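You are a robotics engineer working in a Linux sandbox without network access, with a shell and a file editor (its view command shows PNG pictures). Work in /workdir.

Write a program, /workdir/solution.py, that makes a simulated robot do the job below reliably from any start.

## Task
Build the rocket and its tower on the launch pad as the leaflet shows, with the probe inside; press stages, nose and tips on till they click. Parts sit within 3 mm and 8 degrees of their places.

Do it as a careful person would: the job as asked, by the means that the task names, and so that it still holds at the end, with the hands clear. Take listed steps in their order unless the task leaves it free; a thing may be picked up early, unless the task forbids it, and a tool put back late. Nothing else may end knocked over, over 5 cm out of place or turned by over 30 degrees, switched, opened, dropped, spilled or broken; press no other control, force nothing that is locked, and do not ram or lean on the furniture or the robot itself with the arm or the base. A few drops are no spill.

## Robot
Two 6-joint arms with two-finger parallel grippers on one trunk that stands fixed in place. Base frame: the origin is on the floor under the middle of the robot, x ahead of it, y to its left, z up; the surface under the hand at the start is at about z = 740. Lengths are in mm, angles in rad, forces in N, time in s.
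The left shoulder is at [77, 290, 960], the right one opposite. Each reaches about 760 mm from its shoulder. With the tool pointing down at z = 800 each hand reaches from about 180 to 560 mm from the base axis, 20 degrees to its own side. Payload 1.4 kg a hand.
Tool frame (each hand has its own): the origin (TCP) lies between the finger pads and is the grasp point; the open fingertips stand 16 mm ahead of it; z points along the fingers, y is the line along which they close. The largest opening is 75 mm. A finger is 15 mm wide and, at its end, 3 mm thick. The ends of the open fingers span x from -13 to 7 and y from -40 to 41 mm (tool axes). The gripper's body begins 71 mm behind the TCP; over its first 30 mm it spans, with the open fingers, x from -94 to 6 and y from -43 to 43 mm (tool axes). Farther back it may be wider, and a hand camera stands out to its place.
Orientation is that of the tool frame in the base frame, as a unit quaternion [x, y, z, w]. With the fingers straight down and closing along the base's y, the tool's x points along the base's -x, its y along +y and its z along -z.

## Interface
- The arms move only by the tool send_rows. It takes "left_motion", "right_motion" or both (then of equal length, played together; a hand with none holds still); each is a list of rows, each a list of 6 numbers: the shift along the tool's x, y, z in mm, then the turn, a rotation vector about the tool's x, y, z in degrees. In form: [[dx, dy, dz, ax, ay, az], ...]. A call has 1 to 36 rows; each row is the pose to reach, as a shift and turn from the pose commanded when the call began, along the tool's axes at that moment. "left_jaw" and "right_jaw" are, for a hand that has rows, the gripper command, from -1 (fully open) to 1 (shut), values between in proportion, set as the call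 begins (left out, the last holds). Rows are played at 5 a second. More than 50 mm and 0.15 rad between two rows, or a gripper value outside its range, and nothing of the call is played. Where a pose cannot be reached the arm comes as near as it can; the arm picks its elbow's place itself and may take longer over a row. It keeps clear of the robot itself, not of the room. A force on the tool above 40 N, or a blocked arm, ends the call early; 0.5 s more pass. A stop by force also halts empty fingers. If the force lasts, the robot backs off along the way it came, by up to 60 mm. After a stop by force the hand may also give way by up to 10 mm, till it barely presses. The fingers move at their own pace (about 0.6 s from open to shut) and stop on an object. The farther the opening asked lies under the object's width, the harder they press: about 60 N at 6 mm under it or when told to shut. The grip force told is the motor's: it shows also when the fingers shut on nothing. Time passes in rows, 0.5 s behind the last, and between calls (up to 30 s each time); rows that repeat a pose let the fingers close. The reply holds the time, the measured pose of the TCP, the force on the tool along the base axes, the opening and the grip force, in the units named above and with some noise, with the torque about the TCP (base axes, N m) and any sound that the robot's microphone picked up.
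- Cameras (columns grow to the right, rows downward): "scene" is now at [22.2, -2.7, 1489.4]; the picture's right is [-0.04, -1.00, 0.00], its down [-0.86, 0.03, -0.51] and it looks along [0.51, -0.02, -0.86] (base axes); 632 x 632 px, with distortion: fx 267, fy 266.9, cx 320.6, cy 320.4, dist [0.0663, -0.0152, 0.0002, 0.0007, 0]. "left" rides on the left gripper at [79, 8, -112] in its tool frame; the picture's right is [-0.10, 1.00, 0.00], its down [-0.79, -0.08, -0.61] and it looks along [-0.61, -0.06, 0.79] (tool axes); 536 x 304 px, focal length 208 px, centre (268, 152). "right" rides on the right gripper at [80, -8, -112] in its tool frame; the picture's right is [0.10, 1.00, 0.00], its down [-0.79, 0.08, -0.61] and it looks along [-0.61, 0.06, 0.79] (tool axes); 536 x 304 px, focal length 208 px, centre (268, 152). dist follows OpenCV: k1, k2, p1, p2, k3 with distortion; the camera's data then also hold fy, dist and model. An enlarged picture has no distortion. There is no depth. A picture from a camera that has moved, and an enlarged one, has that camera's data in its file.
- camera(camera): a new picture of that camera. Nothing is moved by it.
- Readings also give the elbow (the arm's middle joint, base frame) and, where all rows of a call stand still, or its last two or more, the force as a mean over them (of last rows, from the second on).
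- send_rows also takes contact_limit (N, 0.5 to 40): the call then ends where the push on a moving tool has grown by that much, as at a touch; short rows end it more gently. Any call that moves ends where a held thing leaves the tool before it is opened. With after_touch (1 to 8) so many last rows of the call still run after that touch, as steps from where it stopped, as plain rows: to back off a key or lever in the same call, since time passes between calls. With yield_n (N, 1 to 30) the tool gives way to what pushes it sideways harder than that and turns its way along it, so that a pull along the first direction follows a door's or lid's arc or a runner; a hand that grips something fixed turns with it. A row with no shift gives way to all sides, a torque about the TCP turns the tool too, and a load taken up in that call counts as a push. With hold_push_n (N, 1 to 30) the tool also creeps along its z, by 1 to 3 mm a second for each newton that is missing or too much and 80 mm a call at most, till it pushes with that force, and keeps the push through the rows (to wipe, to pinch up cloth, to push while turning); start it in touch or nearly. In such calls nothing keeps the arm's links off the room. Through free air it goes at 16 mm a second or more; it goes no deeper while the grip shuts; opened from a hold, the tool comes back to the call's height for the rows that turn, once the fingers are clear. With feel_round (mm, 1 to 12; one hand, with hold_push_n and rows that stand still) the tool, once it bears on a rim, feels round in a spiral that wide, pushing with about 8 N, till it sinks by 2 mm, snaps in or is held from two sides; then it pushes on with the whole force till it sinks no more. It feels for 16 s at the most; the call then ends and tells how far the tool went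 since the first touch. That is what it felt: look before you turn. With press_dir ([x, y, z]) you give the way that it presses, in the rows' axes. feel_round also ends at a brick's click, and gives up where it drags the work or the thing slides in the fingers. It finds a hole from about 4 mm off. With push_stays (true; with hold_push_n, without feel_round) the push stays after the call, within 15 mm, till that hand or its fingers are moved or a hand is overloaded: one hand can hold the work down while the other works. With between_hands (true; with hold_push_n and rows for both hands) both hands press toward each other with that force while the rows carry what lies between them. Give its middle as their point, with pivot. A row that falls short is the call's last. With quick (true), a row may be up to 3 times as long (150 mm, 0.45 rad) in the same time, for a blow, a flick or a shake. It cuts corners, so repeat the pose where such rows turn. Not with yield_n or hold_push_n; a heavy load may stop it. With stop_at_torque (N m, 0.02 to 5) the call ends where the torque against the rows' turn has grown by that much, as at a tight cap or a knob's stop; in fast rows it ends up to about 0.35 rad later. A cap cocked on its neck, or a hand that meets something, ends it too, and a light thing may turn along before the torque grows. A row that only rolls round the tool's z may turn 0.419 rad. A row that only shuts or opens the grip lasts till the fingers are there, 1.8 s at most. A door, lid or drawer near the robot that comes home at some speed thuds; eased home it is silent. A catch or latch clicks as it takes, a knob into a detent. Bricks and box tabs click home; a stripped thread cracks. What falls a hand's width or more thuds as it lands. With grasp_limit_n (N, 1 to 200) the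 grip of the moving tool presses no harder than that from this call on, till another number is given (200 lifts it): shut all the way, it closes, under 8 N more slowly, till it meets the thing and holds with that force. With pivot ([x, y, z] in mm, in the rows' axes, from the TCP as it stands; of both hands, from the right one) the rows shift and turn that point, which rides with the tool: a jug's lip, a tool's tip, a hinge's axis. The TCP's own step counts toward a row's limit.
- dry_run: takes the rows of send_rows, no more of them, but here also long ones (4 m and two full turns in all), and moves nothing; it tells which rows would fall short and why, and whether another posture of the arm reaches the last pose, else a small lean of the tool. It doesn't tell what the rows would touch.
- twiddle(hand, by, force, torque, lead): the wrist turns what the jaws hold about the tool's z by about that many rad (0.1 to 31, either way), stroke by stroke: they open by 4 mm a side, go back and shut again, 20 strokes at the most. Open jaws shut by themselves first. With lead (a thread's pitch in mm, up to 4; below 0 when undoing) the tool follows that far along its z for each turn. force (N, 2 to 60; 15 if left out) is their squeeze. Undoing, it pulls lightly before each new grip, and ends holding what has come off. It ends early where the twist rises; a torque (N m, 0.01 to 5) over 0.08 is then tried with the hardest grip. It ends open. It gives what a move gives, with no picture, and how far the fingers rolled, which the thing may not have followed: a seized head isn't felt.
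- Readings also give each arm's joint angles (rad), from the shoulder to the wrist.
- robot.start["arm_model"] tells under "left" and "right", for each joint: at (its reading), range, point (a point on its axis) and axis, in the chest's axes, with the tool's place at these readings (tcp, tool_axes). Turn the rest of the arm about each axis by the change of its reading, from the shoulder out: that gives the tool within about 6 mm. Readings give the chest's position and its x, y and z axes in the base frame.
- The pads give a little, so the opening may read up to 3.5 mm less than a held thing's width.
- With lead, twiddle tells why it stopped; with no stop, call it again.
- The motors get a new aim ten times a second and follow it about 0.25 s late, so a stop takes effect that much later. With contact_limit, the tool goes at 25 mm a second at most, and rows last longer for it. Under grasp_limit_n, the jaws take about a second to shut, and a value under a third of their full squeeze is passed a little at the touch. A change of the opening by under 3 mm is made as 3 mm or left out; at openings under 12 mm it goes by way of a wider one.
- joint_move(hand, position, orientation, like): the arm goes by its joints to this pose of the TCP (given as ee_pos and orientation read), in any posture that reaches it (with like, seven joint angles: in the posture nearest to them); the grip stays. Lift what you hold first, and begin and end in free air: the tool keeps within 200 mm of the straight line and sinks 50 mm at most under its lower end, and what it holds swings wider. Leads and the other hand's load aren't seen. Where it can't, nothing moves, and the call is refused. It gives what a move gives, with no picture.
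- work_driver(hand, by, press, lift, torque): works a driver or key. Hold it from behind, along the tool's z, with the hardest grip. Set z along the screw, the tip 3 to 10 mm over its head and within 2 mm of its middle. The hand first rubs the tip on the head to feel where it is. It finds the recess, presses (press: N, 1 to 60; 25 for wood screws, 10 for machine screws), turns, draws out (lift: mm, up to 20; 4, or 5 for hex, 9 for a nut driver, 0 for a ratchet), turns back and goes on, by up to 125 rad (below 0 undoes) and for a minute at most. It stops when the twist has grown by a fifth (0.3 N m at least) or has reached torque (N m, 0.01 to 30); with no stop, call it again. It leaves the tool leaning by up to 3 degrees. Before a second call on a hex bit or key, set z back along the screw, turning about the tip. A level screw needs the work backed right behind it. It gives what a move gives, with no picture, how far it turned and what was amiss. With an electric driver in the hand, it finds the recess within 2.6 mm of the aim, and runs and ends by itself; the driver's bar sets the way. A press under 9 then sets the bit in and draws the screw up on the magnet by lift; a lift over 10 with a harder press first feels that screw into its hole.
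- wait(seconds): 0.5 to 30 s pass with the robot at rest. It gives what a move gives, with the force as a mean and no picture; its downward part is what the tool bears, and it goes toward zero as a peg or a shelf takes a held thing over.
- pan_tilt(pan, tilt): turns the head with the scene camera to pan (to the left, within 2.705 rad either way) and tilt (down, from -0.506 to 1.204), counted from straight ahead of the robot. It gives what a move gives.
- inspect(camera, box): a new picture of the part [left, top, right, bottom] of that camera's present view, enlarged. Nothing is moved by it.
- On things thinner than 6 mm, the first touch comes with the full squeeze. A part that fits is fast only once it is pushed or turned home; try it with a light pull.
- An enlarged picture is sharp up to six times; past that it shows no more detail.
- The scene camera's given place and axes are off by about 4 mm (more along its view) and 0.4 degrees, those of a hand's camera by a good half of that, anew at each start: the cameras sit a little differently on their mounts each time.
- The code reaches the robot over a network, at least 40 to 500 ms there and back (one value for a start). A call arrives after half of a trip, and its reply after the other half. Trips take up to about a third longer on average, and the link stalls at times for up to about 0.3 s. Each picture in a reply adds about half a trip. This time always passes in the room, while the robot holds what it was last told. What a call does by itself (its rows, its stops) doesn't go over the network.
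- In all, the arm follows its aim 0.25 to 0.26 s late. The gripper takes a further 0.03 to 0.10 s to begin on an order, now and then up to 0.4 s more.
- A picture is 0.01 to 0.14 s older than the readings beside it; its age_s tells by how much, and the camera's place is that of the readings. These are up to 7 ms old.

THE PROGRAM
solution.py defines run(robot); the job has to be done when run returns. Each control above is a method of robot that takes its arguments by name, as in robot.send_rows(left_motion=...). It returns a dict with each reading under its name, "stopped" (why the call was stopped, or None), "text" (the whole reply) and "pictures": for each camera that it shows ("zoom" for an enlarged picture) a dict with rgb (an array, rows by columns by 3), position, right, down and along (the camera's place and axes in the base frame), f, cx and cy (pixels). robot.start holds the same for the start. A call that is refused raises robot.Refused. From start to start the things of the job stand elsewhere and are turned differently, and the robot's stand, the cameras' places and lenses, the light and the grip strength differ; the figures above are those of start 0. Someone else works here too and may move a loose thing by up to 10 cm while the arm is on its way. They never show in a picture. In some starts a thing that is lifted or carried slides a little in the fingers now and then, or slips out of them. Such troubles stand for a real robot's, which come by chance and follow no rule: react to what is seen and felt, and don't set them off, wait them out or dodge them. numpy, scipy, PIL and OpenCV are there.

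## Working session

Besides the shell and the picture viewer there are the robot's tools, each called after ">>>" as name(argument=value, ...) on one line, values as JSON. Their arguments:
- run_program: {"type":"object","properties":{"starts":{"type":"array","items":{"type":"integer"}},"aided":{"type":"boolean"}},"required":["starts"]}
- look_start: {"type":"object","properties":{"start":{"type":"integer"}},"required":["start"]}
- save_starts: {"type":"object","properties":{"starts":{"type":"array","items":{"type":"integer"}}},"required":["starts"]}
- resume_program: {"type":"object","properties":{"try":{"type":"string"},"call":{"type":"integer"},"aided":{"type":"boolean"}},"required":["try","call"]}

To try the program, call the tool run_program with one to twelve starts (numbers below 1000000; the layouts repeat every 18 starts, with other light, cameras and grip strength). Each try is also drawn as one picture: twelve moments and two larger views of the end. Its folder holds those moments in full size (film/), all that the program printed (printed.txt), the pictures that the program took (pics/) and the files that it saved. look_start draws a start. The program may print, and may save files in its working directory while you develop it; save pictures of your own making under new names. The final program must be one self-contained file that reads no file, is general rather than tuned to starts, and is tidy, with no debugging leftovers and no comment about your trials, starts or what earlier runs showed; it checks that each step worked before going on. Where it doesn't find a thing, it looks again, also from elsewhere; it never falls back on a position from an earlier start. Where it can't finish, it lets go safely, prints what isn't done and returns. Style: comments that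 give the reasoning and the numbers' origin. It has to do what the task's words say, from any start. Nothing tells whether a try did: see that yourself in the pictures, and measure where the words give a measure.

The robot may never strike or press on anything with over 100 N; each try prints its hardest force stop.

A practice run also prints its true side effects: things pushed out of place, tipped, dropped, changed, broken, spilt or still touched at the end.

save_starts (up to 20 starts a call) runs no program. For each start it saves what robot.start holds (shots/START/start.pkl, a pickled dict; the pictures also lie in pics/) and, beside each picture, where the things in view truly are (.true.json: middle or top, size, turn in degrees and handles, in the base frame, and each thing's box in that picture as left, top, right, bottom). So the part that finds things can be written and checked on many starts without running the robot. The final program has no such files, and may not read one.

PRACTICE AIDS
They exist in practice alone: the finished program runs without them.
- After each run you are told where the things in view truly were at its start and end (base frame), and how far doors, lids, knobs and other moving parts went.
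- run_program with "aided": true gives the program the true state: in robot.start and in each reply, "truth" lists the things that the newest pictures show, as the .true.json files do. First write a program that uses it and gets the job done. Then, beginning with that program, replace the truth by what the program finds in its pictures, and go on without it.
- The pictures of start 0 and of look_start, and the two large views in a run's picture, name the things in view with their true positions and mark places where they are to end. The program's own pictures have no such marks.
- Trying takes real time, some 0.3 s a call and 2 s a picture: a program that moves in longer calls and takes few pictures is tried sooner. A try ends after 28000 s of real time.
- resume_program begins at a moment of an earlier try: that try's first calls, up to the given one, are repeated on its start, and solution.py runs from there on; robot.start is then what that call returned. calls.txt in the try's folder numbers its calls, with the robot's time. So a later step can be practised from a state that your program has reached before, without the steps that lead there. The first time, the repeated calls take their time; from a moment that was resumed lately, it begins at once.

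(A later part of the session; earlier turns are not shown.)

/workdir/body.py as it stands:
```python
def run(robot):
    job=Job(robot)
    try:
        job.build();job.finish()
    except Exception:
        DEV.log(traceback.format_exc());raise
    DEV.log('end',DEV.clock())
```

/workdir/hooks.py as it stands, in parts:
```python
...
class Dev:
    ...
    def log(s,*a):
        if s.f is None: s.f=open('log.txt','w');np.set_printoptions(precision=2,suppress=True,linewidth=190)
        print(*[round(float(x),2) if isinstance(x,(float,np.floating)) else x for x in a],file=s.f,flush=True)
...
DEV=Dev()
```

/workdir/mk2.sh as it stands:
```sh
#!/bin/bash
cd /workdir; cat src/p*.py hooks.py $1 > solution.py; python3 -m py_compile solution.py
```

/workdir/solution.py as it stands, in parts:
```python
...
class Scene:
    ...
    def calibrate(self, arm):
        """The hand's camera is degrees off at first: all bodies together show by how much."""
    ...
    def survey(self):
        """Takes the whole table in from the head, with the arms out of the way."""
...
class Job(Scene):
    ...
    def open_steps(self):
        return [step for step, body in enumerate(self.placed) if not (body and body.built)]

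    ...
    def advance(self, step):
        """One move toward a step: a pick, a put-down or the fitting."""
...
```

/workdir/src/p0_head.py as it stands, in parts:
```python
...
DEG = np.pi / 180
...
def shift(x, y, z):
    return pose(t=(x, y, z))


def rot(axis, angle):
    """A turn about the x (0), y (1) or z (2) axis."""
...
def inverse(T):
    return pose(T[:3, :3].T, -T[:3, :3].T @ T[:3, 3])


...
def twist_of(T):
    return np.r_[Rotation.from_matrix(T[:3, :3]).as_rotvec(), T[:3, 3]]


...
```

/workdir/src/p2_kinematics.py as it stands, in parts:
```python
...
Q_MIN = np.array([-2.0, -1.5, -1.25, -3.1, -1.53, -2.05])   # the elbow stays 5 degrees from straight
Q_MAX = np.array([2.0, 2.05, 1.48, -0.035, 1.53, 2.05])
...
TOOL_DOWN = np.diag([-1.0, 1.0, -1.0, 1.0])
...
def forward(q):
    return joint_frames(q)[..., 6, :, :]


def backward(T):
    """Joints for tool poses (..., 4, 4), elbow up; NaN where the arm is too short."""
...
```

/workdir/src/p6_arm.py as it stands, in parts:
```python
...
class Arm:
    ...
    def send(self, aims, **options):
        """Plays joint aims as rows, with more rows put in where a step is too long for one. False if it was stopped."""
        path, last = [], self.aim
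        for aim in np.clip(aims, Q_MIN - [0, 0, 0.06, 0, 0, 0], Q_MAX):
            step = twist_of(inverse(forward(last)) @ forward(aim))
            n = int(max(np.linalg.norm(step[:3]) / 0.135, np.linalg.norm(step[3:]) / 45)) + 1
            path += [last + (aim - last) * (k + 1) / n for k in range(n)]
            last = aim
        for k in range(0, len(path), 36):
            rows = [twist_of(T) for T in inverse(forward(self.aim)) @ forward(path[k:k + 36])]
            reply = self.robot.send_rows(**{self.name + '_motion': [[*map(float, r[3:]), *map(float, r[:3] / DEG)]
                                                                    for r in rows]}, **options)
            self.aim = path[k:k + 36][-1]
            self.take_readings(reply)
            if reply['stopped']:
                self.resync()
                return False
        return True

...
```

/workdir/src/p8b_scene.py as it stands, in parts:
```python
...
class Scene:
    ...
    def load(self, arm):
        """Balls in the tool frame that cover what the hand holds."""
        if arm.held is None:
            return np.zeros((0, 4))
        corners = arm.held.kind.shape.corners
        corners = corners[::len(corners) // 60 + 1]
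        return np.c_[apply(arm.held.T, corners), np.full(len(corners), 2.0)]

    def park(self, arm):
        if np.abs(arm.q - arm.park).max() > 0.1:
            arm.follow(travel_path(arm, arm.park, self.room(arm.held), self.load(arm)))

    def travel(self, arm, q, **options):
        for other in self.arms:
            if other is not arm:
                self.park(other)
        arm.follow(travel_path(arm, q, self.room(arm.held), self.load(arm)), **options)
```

```bash
cd /workdir && cat src/p8_find.py; ls runs | tail -8; ls runs/017_start1 runs/017_start3; cat runs/017_start1/calls.txt | head -20
```

```text
# ---------------------------------------------------------------------------
# Finding things: enlarged pictures from the head are joined into one plan of the table
# ---------------------------------------------------------------------------

# All that the arms can reach (mm), and behind it what stands up from there; a pixel is 1 mm.
PLAN_X, PLAN_Y = (160, 870), (-700, 700)
ON_TABLE = spread((0.02, 0.02, 4), (3, 3, 0.1))


def table_plan(tiles, camera):
    """From pictures taken at the pose `camera`, the one that it would take if it looked straight down."""
    eye = camera[:3, 3]
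    size = int(np.ptp(PLAN_Y)), int(np.ptp(PLAN_X))
    plan = Picture(dict(rgb=np.zeros((size[1], size[0], 3)), f=eye[2] - TABLE_Z, position=eye,
                        cx=PLAN_Y[1] - eye[1], cy=PLAN_X[1] - eye[0],
                        right=(0, -1, 0), down=(-1, 0, 0), along=(0, 0, -1)))
    plan.turn = inverse(camera) @ plan.given
    total = 1e-6
    for tile in tiles:
        H = plan.lens() @ plan.turn[:3, :3].T @ np.linalg.inv(tile.lens())
        inset = np.minimum.outer(*(np.minimum(np.arange(n), np.arange(n)[::-1]) for n in tile.size[::-1]))
        weight = cv2.warpPerspective(inset.astype(np.float32) ** 2, H, size)[..., None]
        plan.rgb += weight * cv2.warpPerspective(cv2.GaussianBlur(tile.rgb, (0, 0), 0.6), H, size)
        total += weight
    plan.rgb /= total
    # The table's wood fills most of the plan, and so tells the colour of the light.
    warm = plan.rgb[..., 0] > 1.3 * plan.rgb[..., 2] + 20
    plan.rgb *= TOPS[WOOD] / np.median(plan.rgb[warm], axis=0)
    return plan


def likeness(rgb, colour):
    """How well each pixel passes for a colour in some light, from 0 to 1."""
    dark = 0.7 * WALLS[colour]
    span = 1.25 * TOPS[colour] - dark
    expected = dark + np.clip((rgb - dark) @ span / (span @ span), 0, 1)[..., None] * span
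    off = np.linalg.norm(rgb - expected, axis=-1) / (0.1 * np.linalg.norm(expected, axis=-1) + 8)
    return 1 / (1 + off ** 4)


def liking(T):
    """From above, a lying cone can look like a standing one; most parts stand."""
    return 1.0 if T[2, 2] > 0.99 else 0.75


class Survey:
    """A plan in which things are sought by their colours, proved by their edges, and struck out."""

    def __init__(self, plan, rng):
        self.plan, self.camera, self.rng = plan, plan.given, rng
        self.eye = self.camera[:3, 3]
        rgb = cv2.GaussianBlur(plan.rgb, (0, 0), 0.8)
        # Of the parts, only the yellow lattice of the tower has no one colour.
        self.like = np.array([likeness(rgb, colour or YELLOW) for colour in range(len(TOPS))])
        self.unexplained = np.ones(rgb.shape[:2], np.float32)
        self.things = []
        self.notes = []  # dev
        wood = cv2.morphologyEx((self.like[WOOD] > 0.5).astype(np.uint8), cv2.MORPH_OPEN, np.ones((9, 9)))
        outline = max(cv2.findContours(wood, cv2.RETR_EXTERNAL, cv2.CHAIN_APPROX_SIMPLE)[0], key=cv2.contourArea)
        self.table = cv2.fillConvexPoly(np.zeros_like(wood), cv2.convexHull(outline), 1)
        # Where parts may stand: among the wood, with the notches closed that they make in its outline.
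        wood = cv2.morphologyEx(cv2.fillPoly(np.zeros_like(wood), [outline], 1), cv2.MORPH_CLOSE, np.ones((75, 75)))
        self.ground = cv2.dilate(wood, np.ones((21, 21)))

    def pixels(self, points):
        return self.plan.pixels(apply(inverse(self.camera), points))

    def points(self, pixels, z=TABLE_Z):
        rays = self.plan.rays(np.reshape(pixels, (-1, 2))) @ self.camera[:3, :3].T
        return self.eye + rays * (z - self.eye[2]) / rays[:, 2:]

    def draw(self, shape, T, step=None):
        """Pixels on a thing and just round it (as wood), their heights, colours and area each."""
        corners = self.pixels(apply(T, shape.corners))
        step = step or np.sqrt(np.prod(np.ptp(corners, axis=0))) / 15
        grid = np.meshgrid(*(np.arange(a - 2 * step, b + 2 * step, step)
                             for a, b in zip(corners.min(0).round(), corners.max(0))))
        pixels = np.stack(grid, -1).reshape(-1, 2)
        rays = self.plan.rays(pixels) @ self.camera[:3, :3].T
        depth, which, colour, _ = cast([(shape, T)], self.eye, rays)
        near = cv2.dilate((which == 0).reshape(grid[0].shape).astype(np.uint8), np.ones((3, 3))).ravel() > 0
        return pixels[near], (self.eye[2] + depth * rays[:, 2])[near], colour[near], step ** 2

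    def strike_out(self, shape, T):
        self.things.append((shape, T))
        pixels, _, colour, _ = self.draw(shape, T, 1)
        keep = self.plan.inside(pixels) & (colour != WOOD)
        u, v = pixels[keep].astype(int).T
        explained = np.zeros_like(self.unexplained)
        explained[v, u] = np.minimum(2 * self.like[colour[keep], v, u], 1)
        self.unexplained *= 1 - cv2.dilate(explained, np.ones((4, 4)))

    def worth(self, shape, T, shifts):
        """For each shift of a thing: the area (mm2) that it explains, less twice what gainsays it."""
        pixels, z, colour, area = self.draw(shape, T)
        scale = self.plan.f / (self.eye[2] - z)
        moved = pixels + (shifts @ self.camera[:2, :2])[:, None] * scale[:, None]
        u, v = np.moveaxis(np.clip(moved + 0.5, 0, self.plan.size - 1).astype(int), -1, 0)
        like, wood = self.like[colour, v, u], self.like[WOOD, v, u]
        gain = np.where(colour == WOOD, like - 0.8, np.where(colour == UNKNOWN, like, like - (1 - like) * (0.5 + wood)))
        return (gain * self.unexplained[v, u]).sum(1) * area, (colour != WOOD).sum() * area

    def guesses(self, kind):
        """(worth for its area, pose) for each way that a kind may rest in each cell that has its colour."""
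        found = []
        for rest in kind.rests:
            period = 360 // len(kind.alike) if rest[2, 2] > 0.99 else 360
            rest = shift(*-apply(rest, kind.shape.centre)[:2], 0) @ rest
            colours = self.draw(kind.shape, on_table(450, 0) @ rest)[2]
            main = np.bincount(colours[colours != WOOD]).argmax()
            coloured = (self.like[main] > np.maximum(self.like[WOOD], 0.5)) * self.unexplained
            v, u = np.nonzero(cv2.blur(coloured, (15, 15))[::4, ::4] > 0.18)
            places = self.points(4 * np.c_[u, v], apply(rest, kind.shape.centre)[2] + TABLE_Z)[:, :2]
            u, v = np.clip(self.pixels(np.c_[places, np.full(len(places), TABLE_Z)]), 0, self.plan.size - 1).astype(int).T
            places = places[self.ground[v, u] > 0]
            cells = (places // 70) @ [100, 1]
            for cell in np.unique(cells):
                middle = places[cells == cell].mean(0)
                shifts = places[cells == cell] - middle
                for yaw in np.arange(0, period, 15) * DEG:
                    worth, area = self.worth(kind.shape, on_table(*middle, yaw) @ rest, shifts)
                    if worth.max() > 0.05 * area:
                        found.append((worth.max() / area * liking(rest), on_table(*middle + shifts[worth.argmax()], yaw) @ rest))
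        return found

    def prove(self, kind, T, sigma=ON_TABLE):
        """Fits a guess to the edges. Gives its pose and its merit: its worth, scaled down by the edges not met."""
        pivot = shift(*apply(T, kind.shape.centre))
        fit = Fit(self.plan, self.camera, [(kind.shape, T)] + self.things, [0], pivot, np.diag(sigma ** 2), self.rng)
        T = fit.poses()[0]
        worth, area = self.worth(kind.shape, T, np.zeros((1, 2)))
        self.last = worth[0] / area, fit.share  # dev
        return worth[0] * fit.share ** 2 * liking(T) * (fit.share > 0.35 and worth[0] > 0.15 * area), T

    def candidates(self, kind, count):
        """(merit, pose) at the likeliest few places, for the best of the guesses at each."""
        guesses = sorted(self.guesses(kind), key=lambda guess: -guess[0])
        found = []
        while guesses and len(found) < count + 4:
            centres = np.array([apply(T, kind.shape.centre) for _, T in guesses])
            here = np.linalg.norm(centres - centres[0], axis=1) < 25
            tries = [T for (worth, T), near in zip(guesses, here) if near and worth > 0.7 * guesses[0][0]]
            tries = [T for T in tries if T[2, 2] > 0.99][:5] + [T for T in tries if T[2, 2] <= 0.99][:3]
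            found.append(max((self.prove(kind, T) for T in tries), key=lambda option: option[0]))
            guesses = [guess for guess, near in zip(guesses, here) if not near]
        return found

    def find(self, wanted):
        """Finds things of the kinds in the list `wanted`. Gives a list of (kind, pose)."""
        wanted, found = list(wanted), []
        for kinds in ({PAD}, set(wanted), set(wanted)):
            options = [(merit, kind, T) for kind in dict.fromkeys(wanted) if kind in kinds
                       for merit, T in self.candidates(kind, wanted.count(kind)) if merit > 0]
            while options:
                options.sort(key=lambda option: option[0])
                merit, kind, T = options.pop()
                # What was struck out meanwhile may have taken its colours, or hidden its edges.
                fresh, T = self.prove(kind, T, 0.3 * ON_TABLE) if kind in wanted else (0, T)
                if fresh > 0.7 * merit:
                    self.notes.append(self.last)  # dev
                    self.strike_out(kind.shape, T)
                    wanted.remove(kind)
                    found.append((kind, T))
                elif fresh > 0:
                    options.append((fresh, kind, T))
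        return found

    def clutter(self):
        """Columns for whatever else is on the table, from the near edges of its outline. They rise in steps
        at 15 degrees from upright: the leaflet leans back by about 25, and parts may stand close before it."""
        foreign = (self.like[WOOD] < 0.3).astype(np.uint8) & cv2.erode(self.table, np.ones((15, 15)))
        for shape, T in self.things:
            outline = cv2.convexHull(self.pixels(apply(T, shape.corners)).round().astype(np.int32))
            cv2.polylines(cv2.fillConvexPoly(foreign, outline, 0), [outline], True, 0, 9)
        foreign[PLAN_X[1] - 260:] = 0       # the robot's own frame shows there
        foreign = cv2.morphologyEx(foreign, cv2.MORPH_OPEN, np.ones((11, 11)))
        columns = []
        for outline in cv2.findContours(foreign, cv2.RETR_EXTERNAL, cv2.CHAIN_APPROX_SIMPLE)[0]:
            corners = self.points(cv2.approxPolyDP(cv2.convexHull(outline), 2, True))[:, :2]
            size = np.ptp(corners, axis=0).max()
            for a, b in zip(corners, np.roll(corners, 1, 0)):
                middle, inward = (a + b) / 2, unit(b - a)[::-1] * [1, -1]
                inward *= np.sign(inward @ (corners.mean(0) - middle))
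                if inward @ unit(middle - self.eye[:2]) > 0.2:
                    columns += [(*middle + (back + 10) * inward, np.arctan2(*(b - a)[::-1]), np.linalg.norm(b - a) / 2,
                                 10, 0, TABLE_Z + top)
                                for back, top in ((0, 45), (12, 110), (30, 200), (55, 350)) if top < 2.5 * size]
        return np.array(columns).reshape(-1, 7)

    def spots(self):
        """A grid of places well inside the table, where a part may be put down."""
        inner = cv2.erode(self.table, np.ones((81, 81)), borderValue=0)
        v, u = np.nonzero(inner[::20, ::20])
        return self.points(20 * np.c_[u, v])


014_start32
015_start33
015_start34
015_start35
016_start0
017_start1
017_start2
017_start3
runs/017_start1:
calls.txt
film
film.png
log.txt
ov
pics
printed.txt
solution.py
tiles.pkl

runs/017_start3:
calls.txt
film
film.png
log.txt
ov
pics
printed.txt
solution.py
tiles.pkl
1 4.7 s send_rows
2 8.5 s send_rows
3 9.9 s pan_tilt
4 10.2 s camera
5 10.6 s inspect
6 11.0 s inspect
7 11.4 s inspect
8 11.9 s inspect
9 12.3 s inspect
10 12.8 s inspect
11 13.2 s inspect
12 13.6 s inspect
13 14.0 s inspect
14 14.5 s inspect
15 42.2 s send_rows
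16 42.5 s camera
17 45.8 s send_rows
18 46.1 s camera
19 50.3 s send_rows
20 50.7 s camera
```

```bash
cd /workdir && grep -v "found\|pic " runs/017_start1/log.txt | cut -c1-150 | head -150
```

```text
calibrate left 1128 0.8 [ -4.03   1.42  -0.34 -14.22   1.71   5.59]
calibrate left 1036 0.8 [ 0.15 -0.26 -0.33  0.82  1.28 -0.29]
calibrate left 1049 0.79 [ 0.05  0.03 -0.04 -1.24 -1.61 -0.46]
calibrate right 926 0.78 [ 1.96 -0.64  0.83 -4.18 -0.56  1.48]
calibrate right 1098 0.76 [ 0.39 -0.01  0.15 -0.01  2.96  1.54]
calibrate right 1030 0.74 [-0.26  0.12  0.13  0.59  0.43  0.4 ]
== step 0 pick tail left cost 0.12 lean 30 at [567. 215. 786.] seat short 0 t 73
  gripped 47.0 after 1 [ 0.3   0.18 -0.02  0.47 -0.88 -0.87]
  lifted True [-0.29  0.04  0.18  0.18  0.18 -0.12] 47.0
== step 0 deliver tail left cost 0.11 lean 30 at [453. -66. 799.] seat short 0 t 86
    hover [-0.65 -0.61 -0.19  0.7  -4.89] 2.22 False
    hover [-0.6  -0.51 -0.03  1.2  -3.86] 2.26 True
    hover [-0.04 -0.57  0.21  1.44 -1.54] 2.71 False
    hover [ 0.04 -0.55  0.35  2.8  -0.74] 0.84 False
    hover [ 0.02 -0.61  0.35  2.69 -1.27] 0.93 False
    hover [ 0.01 -0.61  0.34  2.64 -1.32] 1.03 False
    hover [-0.07 -0.65  0.32  3.   -1.92] 0.61 False
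    hover [-0.08 -0.67  0.45  3.67 -1.32] 0.7 False
    hover [-0.05 -0.68  0.43  3.66 -1.32] 0.81 False
    hover [-0.01 -0.63  0.44  3.59 -0.99] 0.78 False
    hover [-0.03 -0.64  0.42  3.47 -1.4 ] 0.86 False
    hover [-0.04 -0.64  0.39  3.2  -1.71] 0.97 False
    hover [-0.04 -0.66  0.44  3.88 -1.27] 1.0 False
    hover [-0.04 -0.66  0.42  3.68 -1.47] 1.01 False
    hover [ 0.03 -0.59  0.36  3.59 -1.17] 0.89 False
    hover [ 0.1  -0.56  0.47  3.78 -0.78] 1.1 False
    hover [ 0.03 -0.54  0.45  3.86 -1.  ] 0.91 False
    hover [ 0.14 -0.42  0.4   3.56 -0.85] 0.82 False
    landed [-3.    1.07 14.22] [-0.22  0.36 -0.42] F [-1.9, 2.2, -0.5]
    slide 4 [-1.8   1.72 11.75] [-0.19  0.22 -0.15] F [-0.9, -0.1, 2.4]
    slide 4 [-1.06  0.14  4.86] [-0.27  0.15 -0.34] F [-0.4, -1.2, 1.3]
    slide 4 [-0.72  0.08 -0.2 ] [-0.23  0.24 -0.29] F [-1.0, 0.7, 2.8]
    slid [-0.03  0.13  0.19] [-0.17  0.12 -0.23] F [-0.8, 0.3, 2.7]
    left [-0.06  0.13  0.17] [-0.17 -0.03 -0.12] F [0.0, -0.8, -0.2]
== step 1 pick fin right cost 1.34 lean 15 at [263. -30. 776.] seat short 0 t 137
  gripped 3.0 after 5 [ 0.11 -0.22 -0.12  3.4   3.39 -9.29]
  lifted True [-0.05 -1.17 -0.09 -0.07  0.3  -0.3 ] 3.0
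== step 1 deliver fin right cost 0.71 lean 14 at [499. -69. 810.] seat short 0 t 151
    slid 0.73 0.86 [-0.09 -0.96 -0.04  0.89  0.03 -0.99]
    hover [ 15.83 -26.29  -1.2   70.74  22.91] 221.44 False
    hover [ 15.67 -25.91  -1.09  67.83  22.44] 223.16 True
    hover [ 16.65 -27.66  -1.15  62.08  18.58] 234.2 False
    hover [ 17.08 -28.2   -1.12  63.81  19.28] 234.26 False
    hover [ 17.08 -28.25  -1.12  63.4   19.12] 234.83 False
    hover [ 17.11 -28.29  -1.12  63.29  19.  ] 235.06 False
    hover [ 17.11 -28.22  -1.17  63.02  18.99] 235.14 False
    hover [ 17.09 -28.16  -1.17  61.25  18.16] 237.03 False
    hover [ 17.04 -27.98  -1.18  59.37  17.15] 238.48 False
    hover [ 17.09 -27.93  -1.17  59.    17.12] 238.73 False
    hover [ 17.03 -27.87  -1.09  58.23  16.9 ] 239.36 False
    hover [ 17.03 -27.89  -1.1   58.03  16.76] 239.56 False
    hover [ 16.86 -27.7   -1.13  55.51  15.05] 241.65 False
    hover [ 16.85 -27.56  -1.15  53.88  13.94] 243.28 False
    hover [ 16.83 -27.6   -1.15  53.15  13.75] 243.96 False
    hover [ 16.9  -27.63  -1.16  52.3   13.16] 245.39 False
    hover [ 16.62 -27.24  -1.18  48.2   10.79] 248.31 False
    hover [ 16.63 -27.14  -1.12  47.09  10.12] 249.32 False
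    landed [-95.06 -39.51 157.09] [-6.53  8.97  1.67] F [-0.1, 0.2, -1.2]
    slide 4 [-97.04 -41.71 271.57] [ 2.83 -7.7   1.26] F [1.0, 0.2, -1.5]
    slide 6 [-134.79  -65.24  374.91] [ 11.14 -23.18   1.07] F [0.6, 0.5, -0.6]
    slide 8 [-200.11 -104.86  458.51] [ 19.08 -38.76   1.25] F [0.3, -0.5, -0.6]
    slide 11 [-271.17 -151.06  507.04] [ 24.37 -53.35   1.72] F [0.6, 0.0, 3.4]
    slid [-274.36 -148.64  505.24] [ 24.95 -52.97   2.32] F [-0.6, 0.3, 2.3]
    hover [ -0.79  -0.68  -1.25   7.09 -15.47] 6.74 False
    hover [ -0.8   -0.41  -1.22   6.4  -13.68] 6.02 True
    hover [-0.31 -0.43 -2.28  1.62 -2.44] 6.41 False
    hover [ 0.61  0.15 -1.5   1.34 -2.95] 6.38 False
    hover [-0.58 -0.55 -1.7   3.66 -6.43] 6.59 False
    hover [ 1.36  0.61 -1.2   1.15 -3.05] 6.41 False
    hover [-0.31 -0.35 -1.69  2.5  -5.  ] 1.64 False
    hover [ 1.09  0.44 -1.64  0.95 -2.34] 8.76 False
    hover [-0.21 -0.35 -1.58  2.77 -4.17] 7.47 False
    hover [ 1.05  0.41 -1.05  1.4  -2.38] 4.96 False
    hover [ 0.01 -0.1  -0.46  1.74 -3.64] 5.31 False
    hover [ 1.17  0.48 -1.16  0.48 -1.19] 5.17 False
    hover [-0.15 -0.28 -1.18  2.42 -4.14] 5.57 False
    hover [ 0.99  0.39 -0.98  1.23 -2.4 ] 5.5 False
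    hover [ 0.13 -0.12 -1.    2.42 -4.29] 5.96 False
    hover [ 1.32  0.65 -0.9   0.53 -2.04] 5.48 False
    hover [ 0.38 -0.   -1.57  2.2  -3.54] 6.17 False
    hover [ 0.34  0.06 -1.1   1.46 -3.19] 5.94 False
    landed [-1.58  6.06 40.96] [-1.17 -0.67  2.03] F [-3.6, -1.9, -0.7]
    slide 4 [-0.42  6.16 40.36] [-0.99 -1.1   1.96] F [6.1, 2.8, 7.4]
    slide 6 [-0.81  6.42 40.01] [-1.31 -1.22  2.08] F [5.5, 2.1, 9.0]
    slide 8 [-0.72  6.27 39.76] [-1.47 -1.27  2.13] F [-0.3, -1.6, 8.0]
    slide 11 [-1.06  6.37 39.52] [-1.73 -1.36  2.24] F [1.8, -0.1, 11.6]
    slid [ 0.62  5.57 40.69] [-1.87 -1.66  2.13] F [-3.0, -2.3, -0.1]
    hover [-0.34 -0.29 -0.57  3.38 -7.62] 3.91 False
    hover [-0.3  -0.2  -0.44  1.93 -6.3 ] 4.94 True
    hover [ 1.48  0.63 -0.62  1.23 -3.8 ] 4.97 False
    hover [ 0.24 -0.12 -0.98  1.58 -4.05] 4.98 False
    hover [ 1.3   0.41 -1.66  1.59 -3.63] 5.04 False
    hover [-0.02 -0.13 -1.91  1.45 -4.35] 4.81 False
    hover [ 1.25  0.31 -0.86  1.24 -2.77] 4.9 False
    hover [ 0.37 -0.19 -1.2   1.23 -2.71] 5.51 False
    hover [ 1.13  0.21 -1.39  1.17 -2.68] 5.72 False
    hover [ 0.1  -0.29 -1.32  2.01 -4.33] 6.17 False
    hover [ 1.22  0.32 -1.56  1.76 -3.97] 5.91 False
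    hover [ 0.45 -0.16 -1.63  1.43 -2.96] 6.0 False
    hover [ 1.21  0.29 -1.66  0.98 -2.32] 5.97 False
    hover [ 0.25 -0.25 -1.63  1.61 -3.48] 6.19 False
    hover [ 1.06  0.22 -1.79  1.61 -3.45] 6.42 False
    hover [ 0.3  -0.12 -1.54  1.15 -3.2 ] 3.68 False
    hover [ 0.93  0.48 -2.22  0.95 -3.08] 1.71 False
    hover [ 0.44 -0.34 -0.8   4.   -3.91] 9.48 False
    landed [-1.06  8.57 41.7 ] [ 0.09 -0.76  1.09] F [-7.1, -3.4, -1.3]
    slide 4 [-2.46 12.14 42.14] [ 0.18 -0.91  1.64] F [-0.2, -0.8, 2.0]
    slide 6 [-1.66 12.32 40.12] [-0.04 -1.21  1.6 ] F [-0.8, -1.4, 5.2]
    slide 6 [-1.6  12.1  40.08] [-0.15 -1.26  1.64] F [-0.9, -1.7, 6.0]
    slide 8 [-2.02 12.24 39.81] [-0.33 -1.39  1.88] F [4.6, 0.9, 10.3]
    slide 11 [-2.5  12.56 39.27] [-0.62 -1.64  1.85] F [3.9, 0.9, 12.3]
    slid [-0.4  12.15 40.64] [-0.86 -2.16  1.8 ] F [-2.5, -3.1, 0.6]
!! SETBACK the fin does not go in
== step 1 deliver fin right cost 9.8 lean 13 at [257. 127. 778.] table short 0.0 t 289
  put down [ 0.08  0.26  0.45 -0.02  4.61  3.68] [-0.9, -0.8, 2.2]
== step 1 pick fin right cost 0.56 lean 22 at [252. 132. 770.] seat short 0 t 304
  gripped 3.0 after 2 [ 0.35  1.18 -0.2   0.13  0.01  0.04]
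  lifted True [ 0.04  0.53 -0.11 -0.23 -0.18 -0.48] 3.0
== step 1 deliver fin right cost 0.64 lean 23 at [501. -68. 801.] seat short 0 t 312
    slid 0.77 0.92 [ 0.37 -4.08  0.15  1.8   0.11  0.11]
    hover [-0.49 -0.47 -0.66  3.77 -7.17] 7.76 False
    hover [-0.47 -0.17 -0.66  3.33 -5.99] 7.75 True
    hover [ 1.08  0.75 -0.68  1.86 -4.3 ] 2.72 False
    hover [-0.11  0.15 -0.92  2.2  -5.46] 5.79 False
    hover [ 0.12  0.13 -1.47  2.13 -4.71] 5.68 False
    hover [ 0.16  0.14 -1.7   1.85 -4.17] 5.78 False
    hover [-0.04 -0.07 -0.61  2.09 -3.6 ] 5.97 False
    hover [ 0.86  0.45 -0.72  2.01 -3.74] 5.89 False
    hover [-0.08 -0.08 -0.75  2.4  -4.35] 6.05 False
    hover [ 1.01  0.58 -0.7   1.63 -3.5 ] 6.17 False
    hover [ 0.15 -0.01 -1.11  2.09 -3.57] 6.2 False
    hover [ 1.04  0.56 -0.82  1.76 -3.61] 6.35 False
    hover [ 0.06  0.04 -0.71  1.22 -2.89] 4.07 False
    hover [ 0.79  0.41 -1.05  0.81 -1.87] 4.44 False
    hover [ 1.14  0.58 -1.11  0.95 -2.2 ] 4.51 False
    hover [ 0.13  0.06 -1.26  1.71 -3.69] 4.77 False
    hover [ 1.21  0.63 -1.47  1.05 -2.5 ] 4.79 False
    hover [ 0.26  0.1  -1.52  1.86 -3.77] 4.92 False
    landed [-0.73  7.06 41.73] [ 0.01 -0.59  1.78] F [-3.9, -1.7, -0.4]
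    slide 4 [ 1.03  8.51 40.71] [ 0.19 -1.17  1.87] F [3.3, 0.6, 4.5]
    slide 6 [ 1.22  8.74 40.43] [ 0.14 -1.35  1.85] F [5.2, 1.0, 9.5]
    slide 8 [ 1.5   9.   40.01] [-0.26 -1.6   1.99] F [0.1, -1.1, 8.1]
    slide 11 [ 1.95  8.91 39.54] [-0.27 -1.7   1.88] F [2.3, -0.2, 10.5]
    slid [ 3.4   8.8  40.99] [-0.49 -2.25  1.83] F [-2.0, -2.3, 0.4]
    hover [ 0.14 -0.98 -0.65  4.86 -4.74] 8.26 False
    hover [ 0.18 -0.83 -0.56  3.99 -3.98] 8.03 True
    hover [ 1.25  0.42 -0.5   0.59 -3.8 ] 5.49 False
    hover [ 0.41 -0.26 -0.43  1.36 -3.7 ] 6.38 False
    hover [ 1.47  0.23 -1.2   1.33 -3.46] 6.22 False
    hover [ 0.39 -0.45 -1.51  2.24 -4.34] 6.4 False
```

```bash
cd /workdir && cat >> hooks.py <<'EOF'
class Spy:
    """Wraps the robot; keeps a trace of all calls and logs unusual reply lines."""
    STD=('clock','left_','right_','chest','head pan')
    def __init__(s,robot):
        s._r=robot;s.start=robot.start;s.Refused=robot.Refused;s.n=0;s.f=open('trace.pkl','wb');s.truth=None
    def __getattr__(s,name):
        fn=getattr(s._r,name)
        def call(**k):
            r=fn(**k);s.n+=1
            if 'truth' in r: s.truth=r['truth']
            odd=[l for l in r['text'].split('\n') if l.strip() and not l.startswith(s.STD)]
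            if name not in('camera','inspect'):
                for l in odd: DEV.log('    ##',s.n,name,l[:260])
            pickle.dump((s.n,name,k,{a:b for a,b in r.items() if a!='pictures'},DEV.extra),s.f);s.f.flush();DEV.extra=None
            DEV.calls=s.n
            return r
        return call
DEV.extra=None;DEV.calls=0
EOF
sed -i "s|            reply = self.robot.send_rows(\*\*{self.name + '_motion'|            DEV.extra = (self.name, self.q, self.aim, np.array(path[k:k + 36]))  # dev\n&|" src/p6_arm.py
cat > exp2.py <<'EOF'
def run(robot):
    job=Job(Spy(robot))
    job.survey()
    for arm in job.arms: job.calibrate(arm)
    try:
        for k in range(4):
            job.advance(job.open_steps()[0])
    except Setback as e:
        DEV.log('setback',e)
    DEV.log(job.robot.dry_run(left_motion=[[0,0,0,0,0,0]])['text'])
    DEV.log(job.robot.dry_run(right_motion=[[0,0,-900,0,0,0]])['text'])
EOF
sed -i 's/job=Job(robot)/job=Job(Spy(robot))/' body.py; ./mk2.sh exp2.py; grep -n "DEV.extra" solution.py | head
```

```text
1009:            DEV.extra = (self.name, self.q, self.aim, np.array(path[k:k + 36]))  # dev
2125:            pickle.dump((s.n,name,k,{a:b for a,b in r.items() if a!='pictures'},DEV.extra),s.f);s.f.flush();DEV.extra=None
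2129:DEV.extra=None;DEV.calls=0
```

>>> run_program(starts=[1], aided=true)

```text
start 1: the program ran to its end; ended at 325 s after 166 calls; force stops 0; side effects: rocket fin is still touched; picture: runs/018_start1/film.png
truly, at the start (base frame, mm): rocket tail middle [572.0, 213.0, 774.0], turned 104.0 degrees; rocket fin middle [257.0, -30.0, 766.0], turned 3.0 degrees; rocket fin middle [259.0, -66.0, 766.0], turned 3.0 degrees; rocket fin middle [261.0, -102.0, 766.0], turned 3.0 degrees; rocket fin middle [262.0, -138.0, 766.0], turned 3.0 degrees; space probe middle [321.0, 286.0, 755.0], turned 7.0 degrees; side booster middle [591.0, 21.0, 777.0], turned 64.0 degrees; side booster middle [365.0, -322.0, 777.0], turned -29.0 degrees; side booster middle [465.0, -183.0, 777.0], turned 54.0 degrees; side booster middle [349.0, -235.0, 777.0], turned 104.0 degrees; launch tower middle [389.0, 141.0, 817.0], turned -123.0 degrees; tower arm middle [500.0, -271.0, 746.0], turned -80.0 degrees; lower tank middle [323.0, 206.0, 767.0], turned -141.0 degrees; tapered collar middle [483.0, 237.0, 755.0], turned 127.0 degrees; upper tank middle [367.0, 403.0, 759.0], turned -17.0 degrees; nose cone middle [579.0, -71.0, 758.0], turned -125.0 degrees
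truly, at the end (base frame, mm): rocket tail middle [460.0, -69.0, 787.0], turned 90.0 degrees; rocket fin middle [491.0, -60.0, 845.0], turned 1.0 degrees; rocket fin middle [258.0, -67.0, 766.0], turned 4.0 degrees; rocket fin middle [261.0, -103.0, 766.0], turned 4.0 degrees; rocket fin middle [263.0, -139.0, 766.0], turned 4.0 degrees; space probe middle [321.0, 286.0, 755.0], turned 7.0 degrees; side booster middle [591.0, 21.0, 777.0], turned 64.0 degrees; side booster middle [365.0, -322.0, 777.0], turned -29.0 degrees; side booster middle [465.0, -183.0, 777.0], turned 54.0 degrees; side booster middle [349.0, -235.0, 777.0], turned 104.0 degrees; launch tower middle [389.0, 141.0, 817.0], turned -123.0 degrees; tower arm middle [500.0, -271.0, 746.0], turned -80.0 degrees; lower tank middle [323.0, 206.0, 767.0], turned -141.0 degrees; tapered collar middle [483.0, 237.0, 755.0], turned 127.0 degrees; upper tank middle [367.0, 403.0, 759.0], turned -17.0 degrees; nose cone middle [579.0, -71.0, 758.0], turned -125.0 degrees
```

```bash
cd /workdir && grep -v "found\|pic \|hover" runs/018_start1/log.txt | cut -c1-330 | uniq | head -70; tail -8 runs/018_start1/log.txt
```

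```text
    ## 1 send_rows left joints allow a turn about the tool's z of: [2.269, -2.094]
    ## 2 send_rows right joints allow a turn about the tool's z of: [2.094, -2.094]
    ## 15 send_rows left joints allow a turn about the tool's z of: [2.094, -2.094]
calibrate left 1125 0.82 [ -3.98   1.43  -0.44 -14.55   2.01   5.38]
    ## 17 send_rows left joints allow a turn about the tool's z of: [2.967, -1.222]
calibrate left 1038 0.81 [ 0.11 -0.29 -0.35  0.94  0.91  0.11]
    ## 19 send_rows left joints allow a turn about the tool's z of: [1.222, -2.793]
calibrate left 1081 0.79 [ 0.01  0.05  0.04 -0.99 -1.63 -0.69]
    ## 21 send_rows left joints allow a turn about the tool's z of: [2.269, -2.094]
    ## 22 send_rows right joints allow a turn about the tool's z of: [2.094, -2.094]
calibrate right 923 0.8 [ 2.05 -0.79  0.72 -2.97  0.24  1.15]
    ## 24 send_rows right joints allow a turn about the tool's z of: [2.967, -1.222]
calibrate right 1105 0.76 [ 0.29 -0.01  0.17 -0.31  2.89  1.21]
    ## 26 send_rows right joints allow a turn about the tool's z of: [1.222, -2.967]
calibrate right 1039 0.75 [-0.18  0.08  0.22 -0.23  0.73  0.97]
== step 0 pick tail left cost 0.12 lean 30 at [567. 215. 786.] seat short 0 t 63
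    ## 28 send_rows right joints allow a turn about the tool's z of: [2.269, -2.094]
    ## 29 send_rows left joints allow a turn about the tool's z of: [1.92, -2.269]
    ## 31 send_rows left joints allow a turn about the tool's z of: [1.92, -2.269]
    ## 33 send_rows left joints allow a turn about the tool's z of: [1.92, -2.269]
    ## 34 send_rows left joints allow a turn about the tool's z of: [1.92, -2.269]
    ## 35 send_rows left joints allow a turn about the tool's z of: [1.92, -2.269]
    ## 36 send_rows left joints allow a turn about the tool's z of: [1.92, -2.269]
    ## 37 send_rows left joints allow a turn about the tool's z of: [1.92, -2.269]
  gripped 47.0 after 4 [ 0.43  1.06 -0.15 -1.36  0.37  0.71]
    ## 38 send_rows left joints allow a turn about the tool's z of: [1.92, -2.269]
  lifted True [-0.17  0.05  0.1   0.03  0.26  0.  ] 47.0
== step 0 deliver tail left cost 0.1 lean 31 at [455. -68. 798.] seat short 0 t 77
    ## 40 send_rows left joints allow a turn about the tool's z of: [2.269, -1.92]
    ## 43 send_rows left joints allow a turn about the tool's z of: [2.269, -1.92]
    ## 45 send_rows left joints allow a turn about the tool's z of: [2.269, -1.92]
    ## 46 send_rows left joints allow a turn about the tool's z of: [2.269, -1.92]
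    ## 47 send_rows left joints allow a turn about the tool's z of: [2.269, -1.92]
    ## 48 send_rows left joints allow a turn about the tool's z of: [2.269, -1.92]
    ## 49 send_rows left joints allow a turn about the tool's z of: [2.269, -1.92]
    ## 50 send_rows left joints allow a turn about the tool's z of: [2.269, -1.92]
    ## 51 send_rows left joints allow a turn about the tool's z of: [2.269, -1.92]
    ## 53 send_rows left joints allow a turn about the tool's z of: [2.269, -1.92]
    ## 55 send_rows left joints allow a turn about the tool's z of: [2.269, -1.92]
    landed [ 0.27  0.96 11.35] [-0.36  0.51 -0.2 ] F [-0.4, 0.3, 0.1]
    ## 56 send_rows left joints allow a turn about the tool's z of: [2.269, -1.92]
    slide 4 [-0.47  0.76  4.65] [-0.4   0.68 -0.27] F [0.2, -0.9, 0.9]
    ## 57 send_rows left joints allow a turn about the tool's z of: [2.269, -1.92]
    slide 4 [-1.08 -0.27  0.24] [-0.4   0.65 -0.25] F [1.6, -1.1, 1.9]
    ## 58 send_rows left joints allow a turn about the tool's z of: [2.269, -1.92]
    slid [-0.18  0.15  0.49] [-0.37  0.55 -0.24] F [-0.7, 1.1, 0.3]
    ## 60 send_rows left joints allow a turn about the tool's z of: [2.269, -1.92]
    ## 61 send_rows left joints allow a turn about the tool's z of: [2.269, -1.92]
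    ## 62 send_rows left joints allow a turn about the tool's z of: [2.269, -1.92]
    left [-0.27  0.16  0.43] [-0.12 -0.2  -0.19] F [-1.3, 0.9, 0.8]
== step 1 pick fin right cost 1.33 lean 15 at [263. -30. 776.] seat short 0 t 109
    ## 64 send_rows left joints allow a turn about the tool's z of: [2.094, -2.094]
    ## 65 send_rows right joints allow a turn about the tool's z of: [1.047, -2.094]
    ## 67 send_rows right hand out of reach, approached as far as the arm can: row 5 (row 5: the arm would meet the robot's body; short by 6.0 mm and 0.0 rad)
    ## 67 send_rows right joints allow a turn about the tool's z of: [1.222, -2.094]
    ## 69 send_rows right hand out of reach, approached as far as the arm can: row 2 (row 2: the arm would meet the robot's body; short by 7.0 mm and 0.035 rad)
    ## 69 send_rows right joints allow a turn about the tool's z of: [1.222, -2.094]
    ## 70 send_rows right hand out of reach, approached as far as the arm can: row 2 (row 2: the arm would meet the robot's body; short by 7.0 mm and 0.017 rad)
    ## 70 send_rows right joints allow a turn about the tool's z of: [1.222, -2.094]
    ## 71 send_rows right hand out of reach, approached as far as the arm can: row 1 (row 1: the arm would meet the robot's body; short by 6.0 mm and 0.017 rad)
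    ## 71 send_rows right joints allow a turn about the tool's z of: [1.222, -2.094]
    ## 72 send_rows right hand out of reach, approached as far as the arm can: row 1 (row 1: the arm would meet the robot's body; short by 6.0 mm and 0.017 rad)
    ## 72 send_rows right joints allow a turn about the tool's z of: [1.222, -2.094]
    ## 73 send_rows right hand out of reach, approached as far as the arm can: row 1 (row 1: the arm would meet the robot's body; short by 7.0 mm and 0.035 rad)
    ## 73 send_rows right joints allow a turn about the tool's z of: [1.222, -2.094]
    ## 74 send_rows right hand out of reach, approached as far as the arm can: row 1 (row 1: the arm would meet the robot's body; short by 6.0 mm and 0.035 rad)
    ## 74 send_rows right joints allow a turn about the tool's z of: [1.222, -2.094]
    ## 75 send_rows right joints allow a turn about the tool's z of: [1.222, -2.094]
  gripped 3.0 after 5 [-0.15 -0.35  0.11  1.84 -0.69 -8.2 ]
    ## 76 send_rows right joints allow a turn about the tool's z of: [1.222, -2.094]
      pic 28 padd:363/0.89/1.8 taill:469/0.74/1.0 finn:115/0.83/0.4
    slid [-8.12 28.95 40.06] [-2.03 -3.04  5.14] F [-2.9, -2.9, 0.2]
    ## 164 send_rows right joints allow a turn about the tool's z of: [1.571, -2.618]
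setback the fin does not go in
    ## 165 dry_run every row is in reach
every row is in reach
    ## 166 dry_run right hand would fall short: row 1 (row 1: joint 4 at its end (1 is at the shoulder); short by 811.0 mm and 0.0 rad; no clear posture reaches the last pose from here)
right hand would fall short: row 1 (row 1: joint 4 at its end (1 is at the shoulder); short by 811.0 mm and 0.0 rad; no clear posture reaches the last pose from here)
```

```bash
cd /workdir && cat > tr.py <<'EOF'
import pickle,numpy as np
def trace(run):
    f=open(f'runs/{run}/trace.pkl','rb');out=[]
    while True:
        try: out.append(pickle.load(f))
        except Exception: return out
def joints(r,name):
    a=r[name+'_joint angles'];s=1 if name=='left' else -1
    return np.array([-s*a[0],a[1],a[3]-np.pi/2,a[4]-np.pi/2,s*(a[5]-np.pi/2),s*a[6]])
if __name__=='__main__':
    import sys
    np.set_printoptions(precision=2,suppress=True,linewidth=200,formatter={'float':lambda x:'%6.2f'%x})
    D=np.pi/180
    for n,name,k,r,e in trace(sys.argv[1]):
        if e and int(sys.argv[2])<=n<=int(sys.argv[3]):
            arm,q0,aim0,path=e;q=joints(r,arm)
            print(n,arm[0],len(path),'want',(path[-1]-q0)/D,'lead',(path[max(-2,-len(path))]-path[-1])/D,'err',(q-path[-1])/D)
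EOF
python3 tr.py 018_start1 29 66
cat > exp3.py <<'EOF'
import re
def run(robot):
    job=Job(robot);out=[]
    rng=np.random.default_rng(1)
    for arm in job.arms: job.park(arm)
    for arm in job.arms:
        job.travel(arm,backward(inverse(arm.base)@shift(380,150*arm.side,930)@TOOL_DOWN))
        here=arm.base@forward(arm.aim)
        while len(out)<(260 if arm.side>0 else 520):
            y=rng.uniform(-230,420)*arm.side;z=rng.choice([760,780,820,900,980]);lean=rng.uniform(-35,70);yaw=rng.uniform(-70,70)
            R=rot(2,yaw*DEG)@rot(1,-lean*DEG)@TOOL_DOWN
            A,B=shift(400,y,z)@R,shift(80,y,z)@R
            q=backward(inverse(arm.base)@A)
            if not(np.isfinite(q).all() and (q>Q_MIN).all() and (q<Q_MAX).all()): continue
            rows=[twist_of(inverse(here)@T) for T in (A,B)]
            t=robot.dry_run(**{arm.name+'_motion':[[*map(float,r[3:]),*map(float,r[:3]/DEG)] for r in rows]})['text']
            out.append((arm.side,A,B,t))
        job.park(arm)
    pickle.dump(out,open('body.pkl','wb'))
EOF
./mk2.sh exp3.py
```

```text
29 l 25 want [-78.43  48.15 -12.17 -59.32  -5.10  -8.36] lead [ -0.27   1.53  -1.00  -1.25   0.82   0.76] err [  0.00   0.05  -0.21   0.38   0.27   0.21]
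31 l 9 want [  0.65   4.79   6.04 -10.49   0.26  -0.70] lead [  0.39   1.51   0.81  -1.37   0.73  -0.80] err [  0.03  -0.19   0.66  -0.38  -0.02  -0.13]
33 l 3 want [  0.25   0.00   0.58  -1.04  -0.23   0.13] lead [ -0.25   0.00   0.67  -1.25  -0.64   0.68] err [ -0.20   0.02  -0.59   0.55   0.15  -0.12]
34 l 3 want [  0.25   0.00   0.58  -0.61   0.00   0.16] lead [ -0.25   0.00   0.81  -1.39   0.00   0.71] err [ -0.26   0.05   0.37  -0.27   0.01  -0.19]
35 l 3 want [  0.25   0.00  -0.54   0.33   0.00   0.27] lead [ -0.25   0.00  -0.93   1.17   0.00   0.77] err [ -0.18  -0.01   0.52  -0.19   0.01   0.05]
36 l 4 want [  0.25   0.00   0.00  -0.95  -0.15   0.00] lead [ -0.25   0.00   0.00  -1.31  -0.69   0.00] err [ -0.31  -0.02  -0.01   0.01   0.14   0.04]
37 l 1 want [  0.28   0.01   0.04  -0.02  -0.12  -0.03] lead [  0.00   0.00   0.00   0.00   0.00   0.00] err [ -0.31  -0.02  -0.01   0.01   0.14   0.04]
38 l 8 want [ -0.42  -2.80  -1.47   4.32   0.02  -0.00] lead [ -0.18  -1.57  -1.07   1.25   0.00   0.00] err [  0.21   0.50   0.69   0.08   0.00   0.02]
40 l 18 want [-36.15   2.99 -13.41   8.53  10.25  18.76] lead [ -0.15   1.65   0.68  -1.32   0.74   0.76] err [ -0.53   0.45  -0.28   1.20   0.12   0.34]
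43 l 7 want [  0.82   0.79   1.59  -3.77  -0.04  -0.15] lead [  0.30   1.52   0.78  -1.46   0.00  -0.75] err [ -0.11   0.26   0.03   0.45   0.05  -0.23]
45 l 4 want [  0.25  -0.19   0.00  -0.96  -0.46   0.00] lead [ -0.25  -1.79   0.00  -1.61  -0.74   0.00] err [ -0.17   0.17   0.31  -0.61   0.04  -0.05]
46 l 3 want [  0.25  -0.29   0.00   0.20   0.00   0.00] lead [ -0.25  -1.84   0.00   1.25   0.00   0.00] err [ -0.23   0.29   0.08   0.27  -0.01  -0.00]
47 l 3 want [  0.25  -0.33   0.00  -0.31   0.00   0.16] lead [ -0.25  -1.95   0.00  -1.47   0.00   0.65] err [ -0.27   0.32   0.16   0.15  -0.00  -0.17]
48 l 3 want [  0.25  -0.32   0.00  -0.19   0.00   0.17] lead [ -0.25  -2.05   0.00  -1.51   0.00   0.70] err [ -0.16   0.13   0.08  -0.17  -0.06  -0.10]
49 l 3 want [  0.25  -0.22   0.00   0.15  -0.35   0.00] lead [ -0.25  -2.10   0.00   1.16  -0.75   0.00] err [ -0.24   0.15   0.02   0.45   0.15   0.01]
50 l 3 want [  0.25  -0.21   0.00  -0.56   0.00   0.00] lead [ -0.25  -2.09   0.00  -1.44   0.00   0.00] err [ -0.34   0.17  -0.04   0.03   0.09   0.00]
51 l 3 want [  0.25  -0.19   0.00   0.00   0.28   0.00] lead [ -0.25  -2.10   0.00   0.00   0.70   0.00] err [ -0.20   0.15  -0.01  -0.00  -0.23  -0.03]
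53 l 3 want [  0.25  -0.22   0.00   0.00  -0.48  -0.22] lead [ -0.25  -2.10   0.00   0.00  -0.82  -0.68] err [ -0.16   0.16  -0.03  -0.02   0.00   0.19]
55 l 7 want [  0.25   0.68   0.00   0.00   0.00   0.00] lead [ -0.25   1.42   0.00   0.00   0.00   0.00] err [ -0.15  -0.10   0.09  -0.08  -0.07   0.02]
56 l 7 want [ -0.04   2.04   1.34  -0.00  -0.11  -0.00] lead [  0.00   0.00   0.00   0.00   0.00   0.00] err [  0.00  -1.39  -0.87  -1.00  -0.05   0.03]
57 l 3 want [ -0.04   2.03   1.27   0.07  -0.10  -0.01] lead [  0.00   0.00   0.00   0.00   0.00   0.00] err [ -0.13  -1.54  -1.05  -0.75   0.21   0.13]
58 l 5 want [ -0.01   0.55   0.34   0.37  -0.04  -0.01] lead [  0.00   0.00   0.00   0.00   0.00   0.00] err [ -0.04  -0.66  -0.32  -0.46   0.08   0.01]
60 l 4 want [  0.00   0.00   0.00   0.00   0.00   0.00] lead [  0.00   0.00   0.00   0.00   0.00   0.00] err [  0.09  -0.03  -0.02   0.08  -0.01  -0.04]
61 l 1 want [ -0.04   0.04   0.07  -0.08   0.01   0.08] lead [  0.00   0.00   0.00   0.00   0.00   0.00] err [ -0.03  -0.03  -0.02   0.08  -0.01  -0.04]
62 l 10 want [  0.36  -4.38  -4.73   9.15  -0.06  -0.11] lead [  0.24  -2.09  -1.21   1.01   0.00  -0.75] err [ -0.11  -0.13   0.09  -0.04   0.04   0.02]
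64 l 28 want [113.86 -51.94  20.61  55.79  -4.69 -10.21] lead [  0.17  -1.32   0.78   0.80  -0.80  -0.75] err [ -0.19  -0.92   0.47   0.01   0.13  -0.17]
65 r 23 want [121.67  30.89  19.61 -47.51 -11.83 -49.90] lead [  0.35   1.19   0.95  -0.97  -0.72  -0.82] err [  0.12   0.04  -0.02   0.46  -0.08  -0.71]
```

>>> run_program(starts=[1], aided=true)

```text
start 1: the program ran to its end; ended at 179 s after 526 calls; force stops 0; side effects: none; picture: runs/019_start1/film.png
truly, at the start (base frame, mm): rocket tail middle [572.0, 213.0, 774.0], turned 104.0 degrees; rocket fin middle [257.0, -30.0, 766.0], turned 3.0 degrees; rocket fin middle [259.0, -66.0, 766.0], turned 3.0 degrees; rocket fin middle [261.0, -102.0, 766.0], turned 3.0 degrees; rocket fin middle [262.0, -138.0, 766.0], turned 3.0 degrees; space probe middle [321.0, 286.0, 755.0], turned 7.0 degrees; side booster middle [591.0, 21.0, 777.0], turned 64.0 degrees; side booster middle [365.0, -322.0, 777.0], turned -29.0 degrees; side booster middle [465.0, -183.0, 777.0], turned 54.0 degrees; side booster middle [349.0, -235.0, 777.0], turned 104.0 degrees; launch tower middle [389.0, 141.0, 817.0], turned -123.0 degrees; tower arm middle [500.0, -271.0, 746.0], turned -80.0 degrees; lower tank middle [323.0, 206.0, 767.0], turned -141.0 degrees; tapered collar middle [483.0, 237.0, 755.0], turned 127.0 degrees; upper tank middle [367.0, 403.0, 759.0], turned -17.0 degrees; nose cone middle [579.0, -71.0, 758.0], turned -125.0 degrees
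truly, at the end (base frame, mm): rocket tail middle [572.0, 213.0, 774.0], turned 104.0 degrees; rocket fin middle [257.0, -30.0, 766.0], turned 3.0 degrees; rocket fin middle [259.0, -66.0, 766.0], turned 3.0 degrees; rocket fin middle [261.0, -102.0, 766.0], turned 3.0 degrees; rocket fin middle [262.0, -138.0, 766.0], turned 3.0 degrees; space probe middle [321.0, 286.0, 755.0], turned 7.0 degrees; side booster middle [591.0, 21.0, 777.0], turned 64.0 degrees; side booster middle [365.0, -322.0, 777.0], turned -29.0 degrees; side booster middle [465.0, -183.0, 777.0], turned 54.0 degrees; side booster middle [349.0, -235.0, 777.0], turned 104.0 degrees; launch tower middle [389.0, 141.0, 817.0], turned -123.0 degrees; tower arm middle [500.0, -271.0, 746.0], turned -80.0 degrees; lower tank middle [323.0, 206.0, 767.0], turned -141.0 degrees; tapered collar middle [483.0, 237.0, 755.0], turned 127.0 degrees; upper tank middle [367.0, 403.0, 759.0], turned -17.0 degrees; nose cone middle [579.0, -71.0, 758.0], turned -125.0 degrees
```

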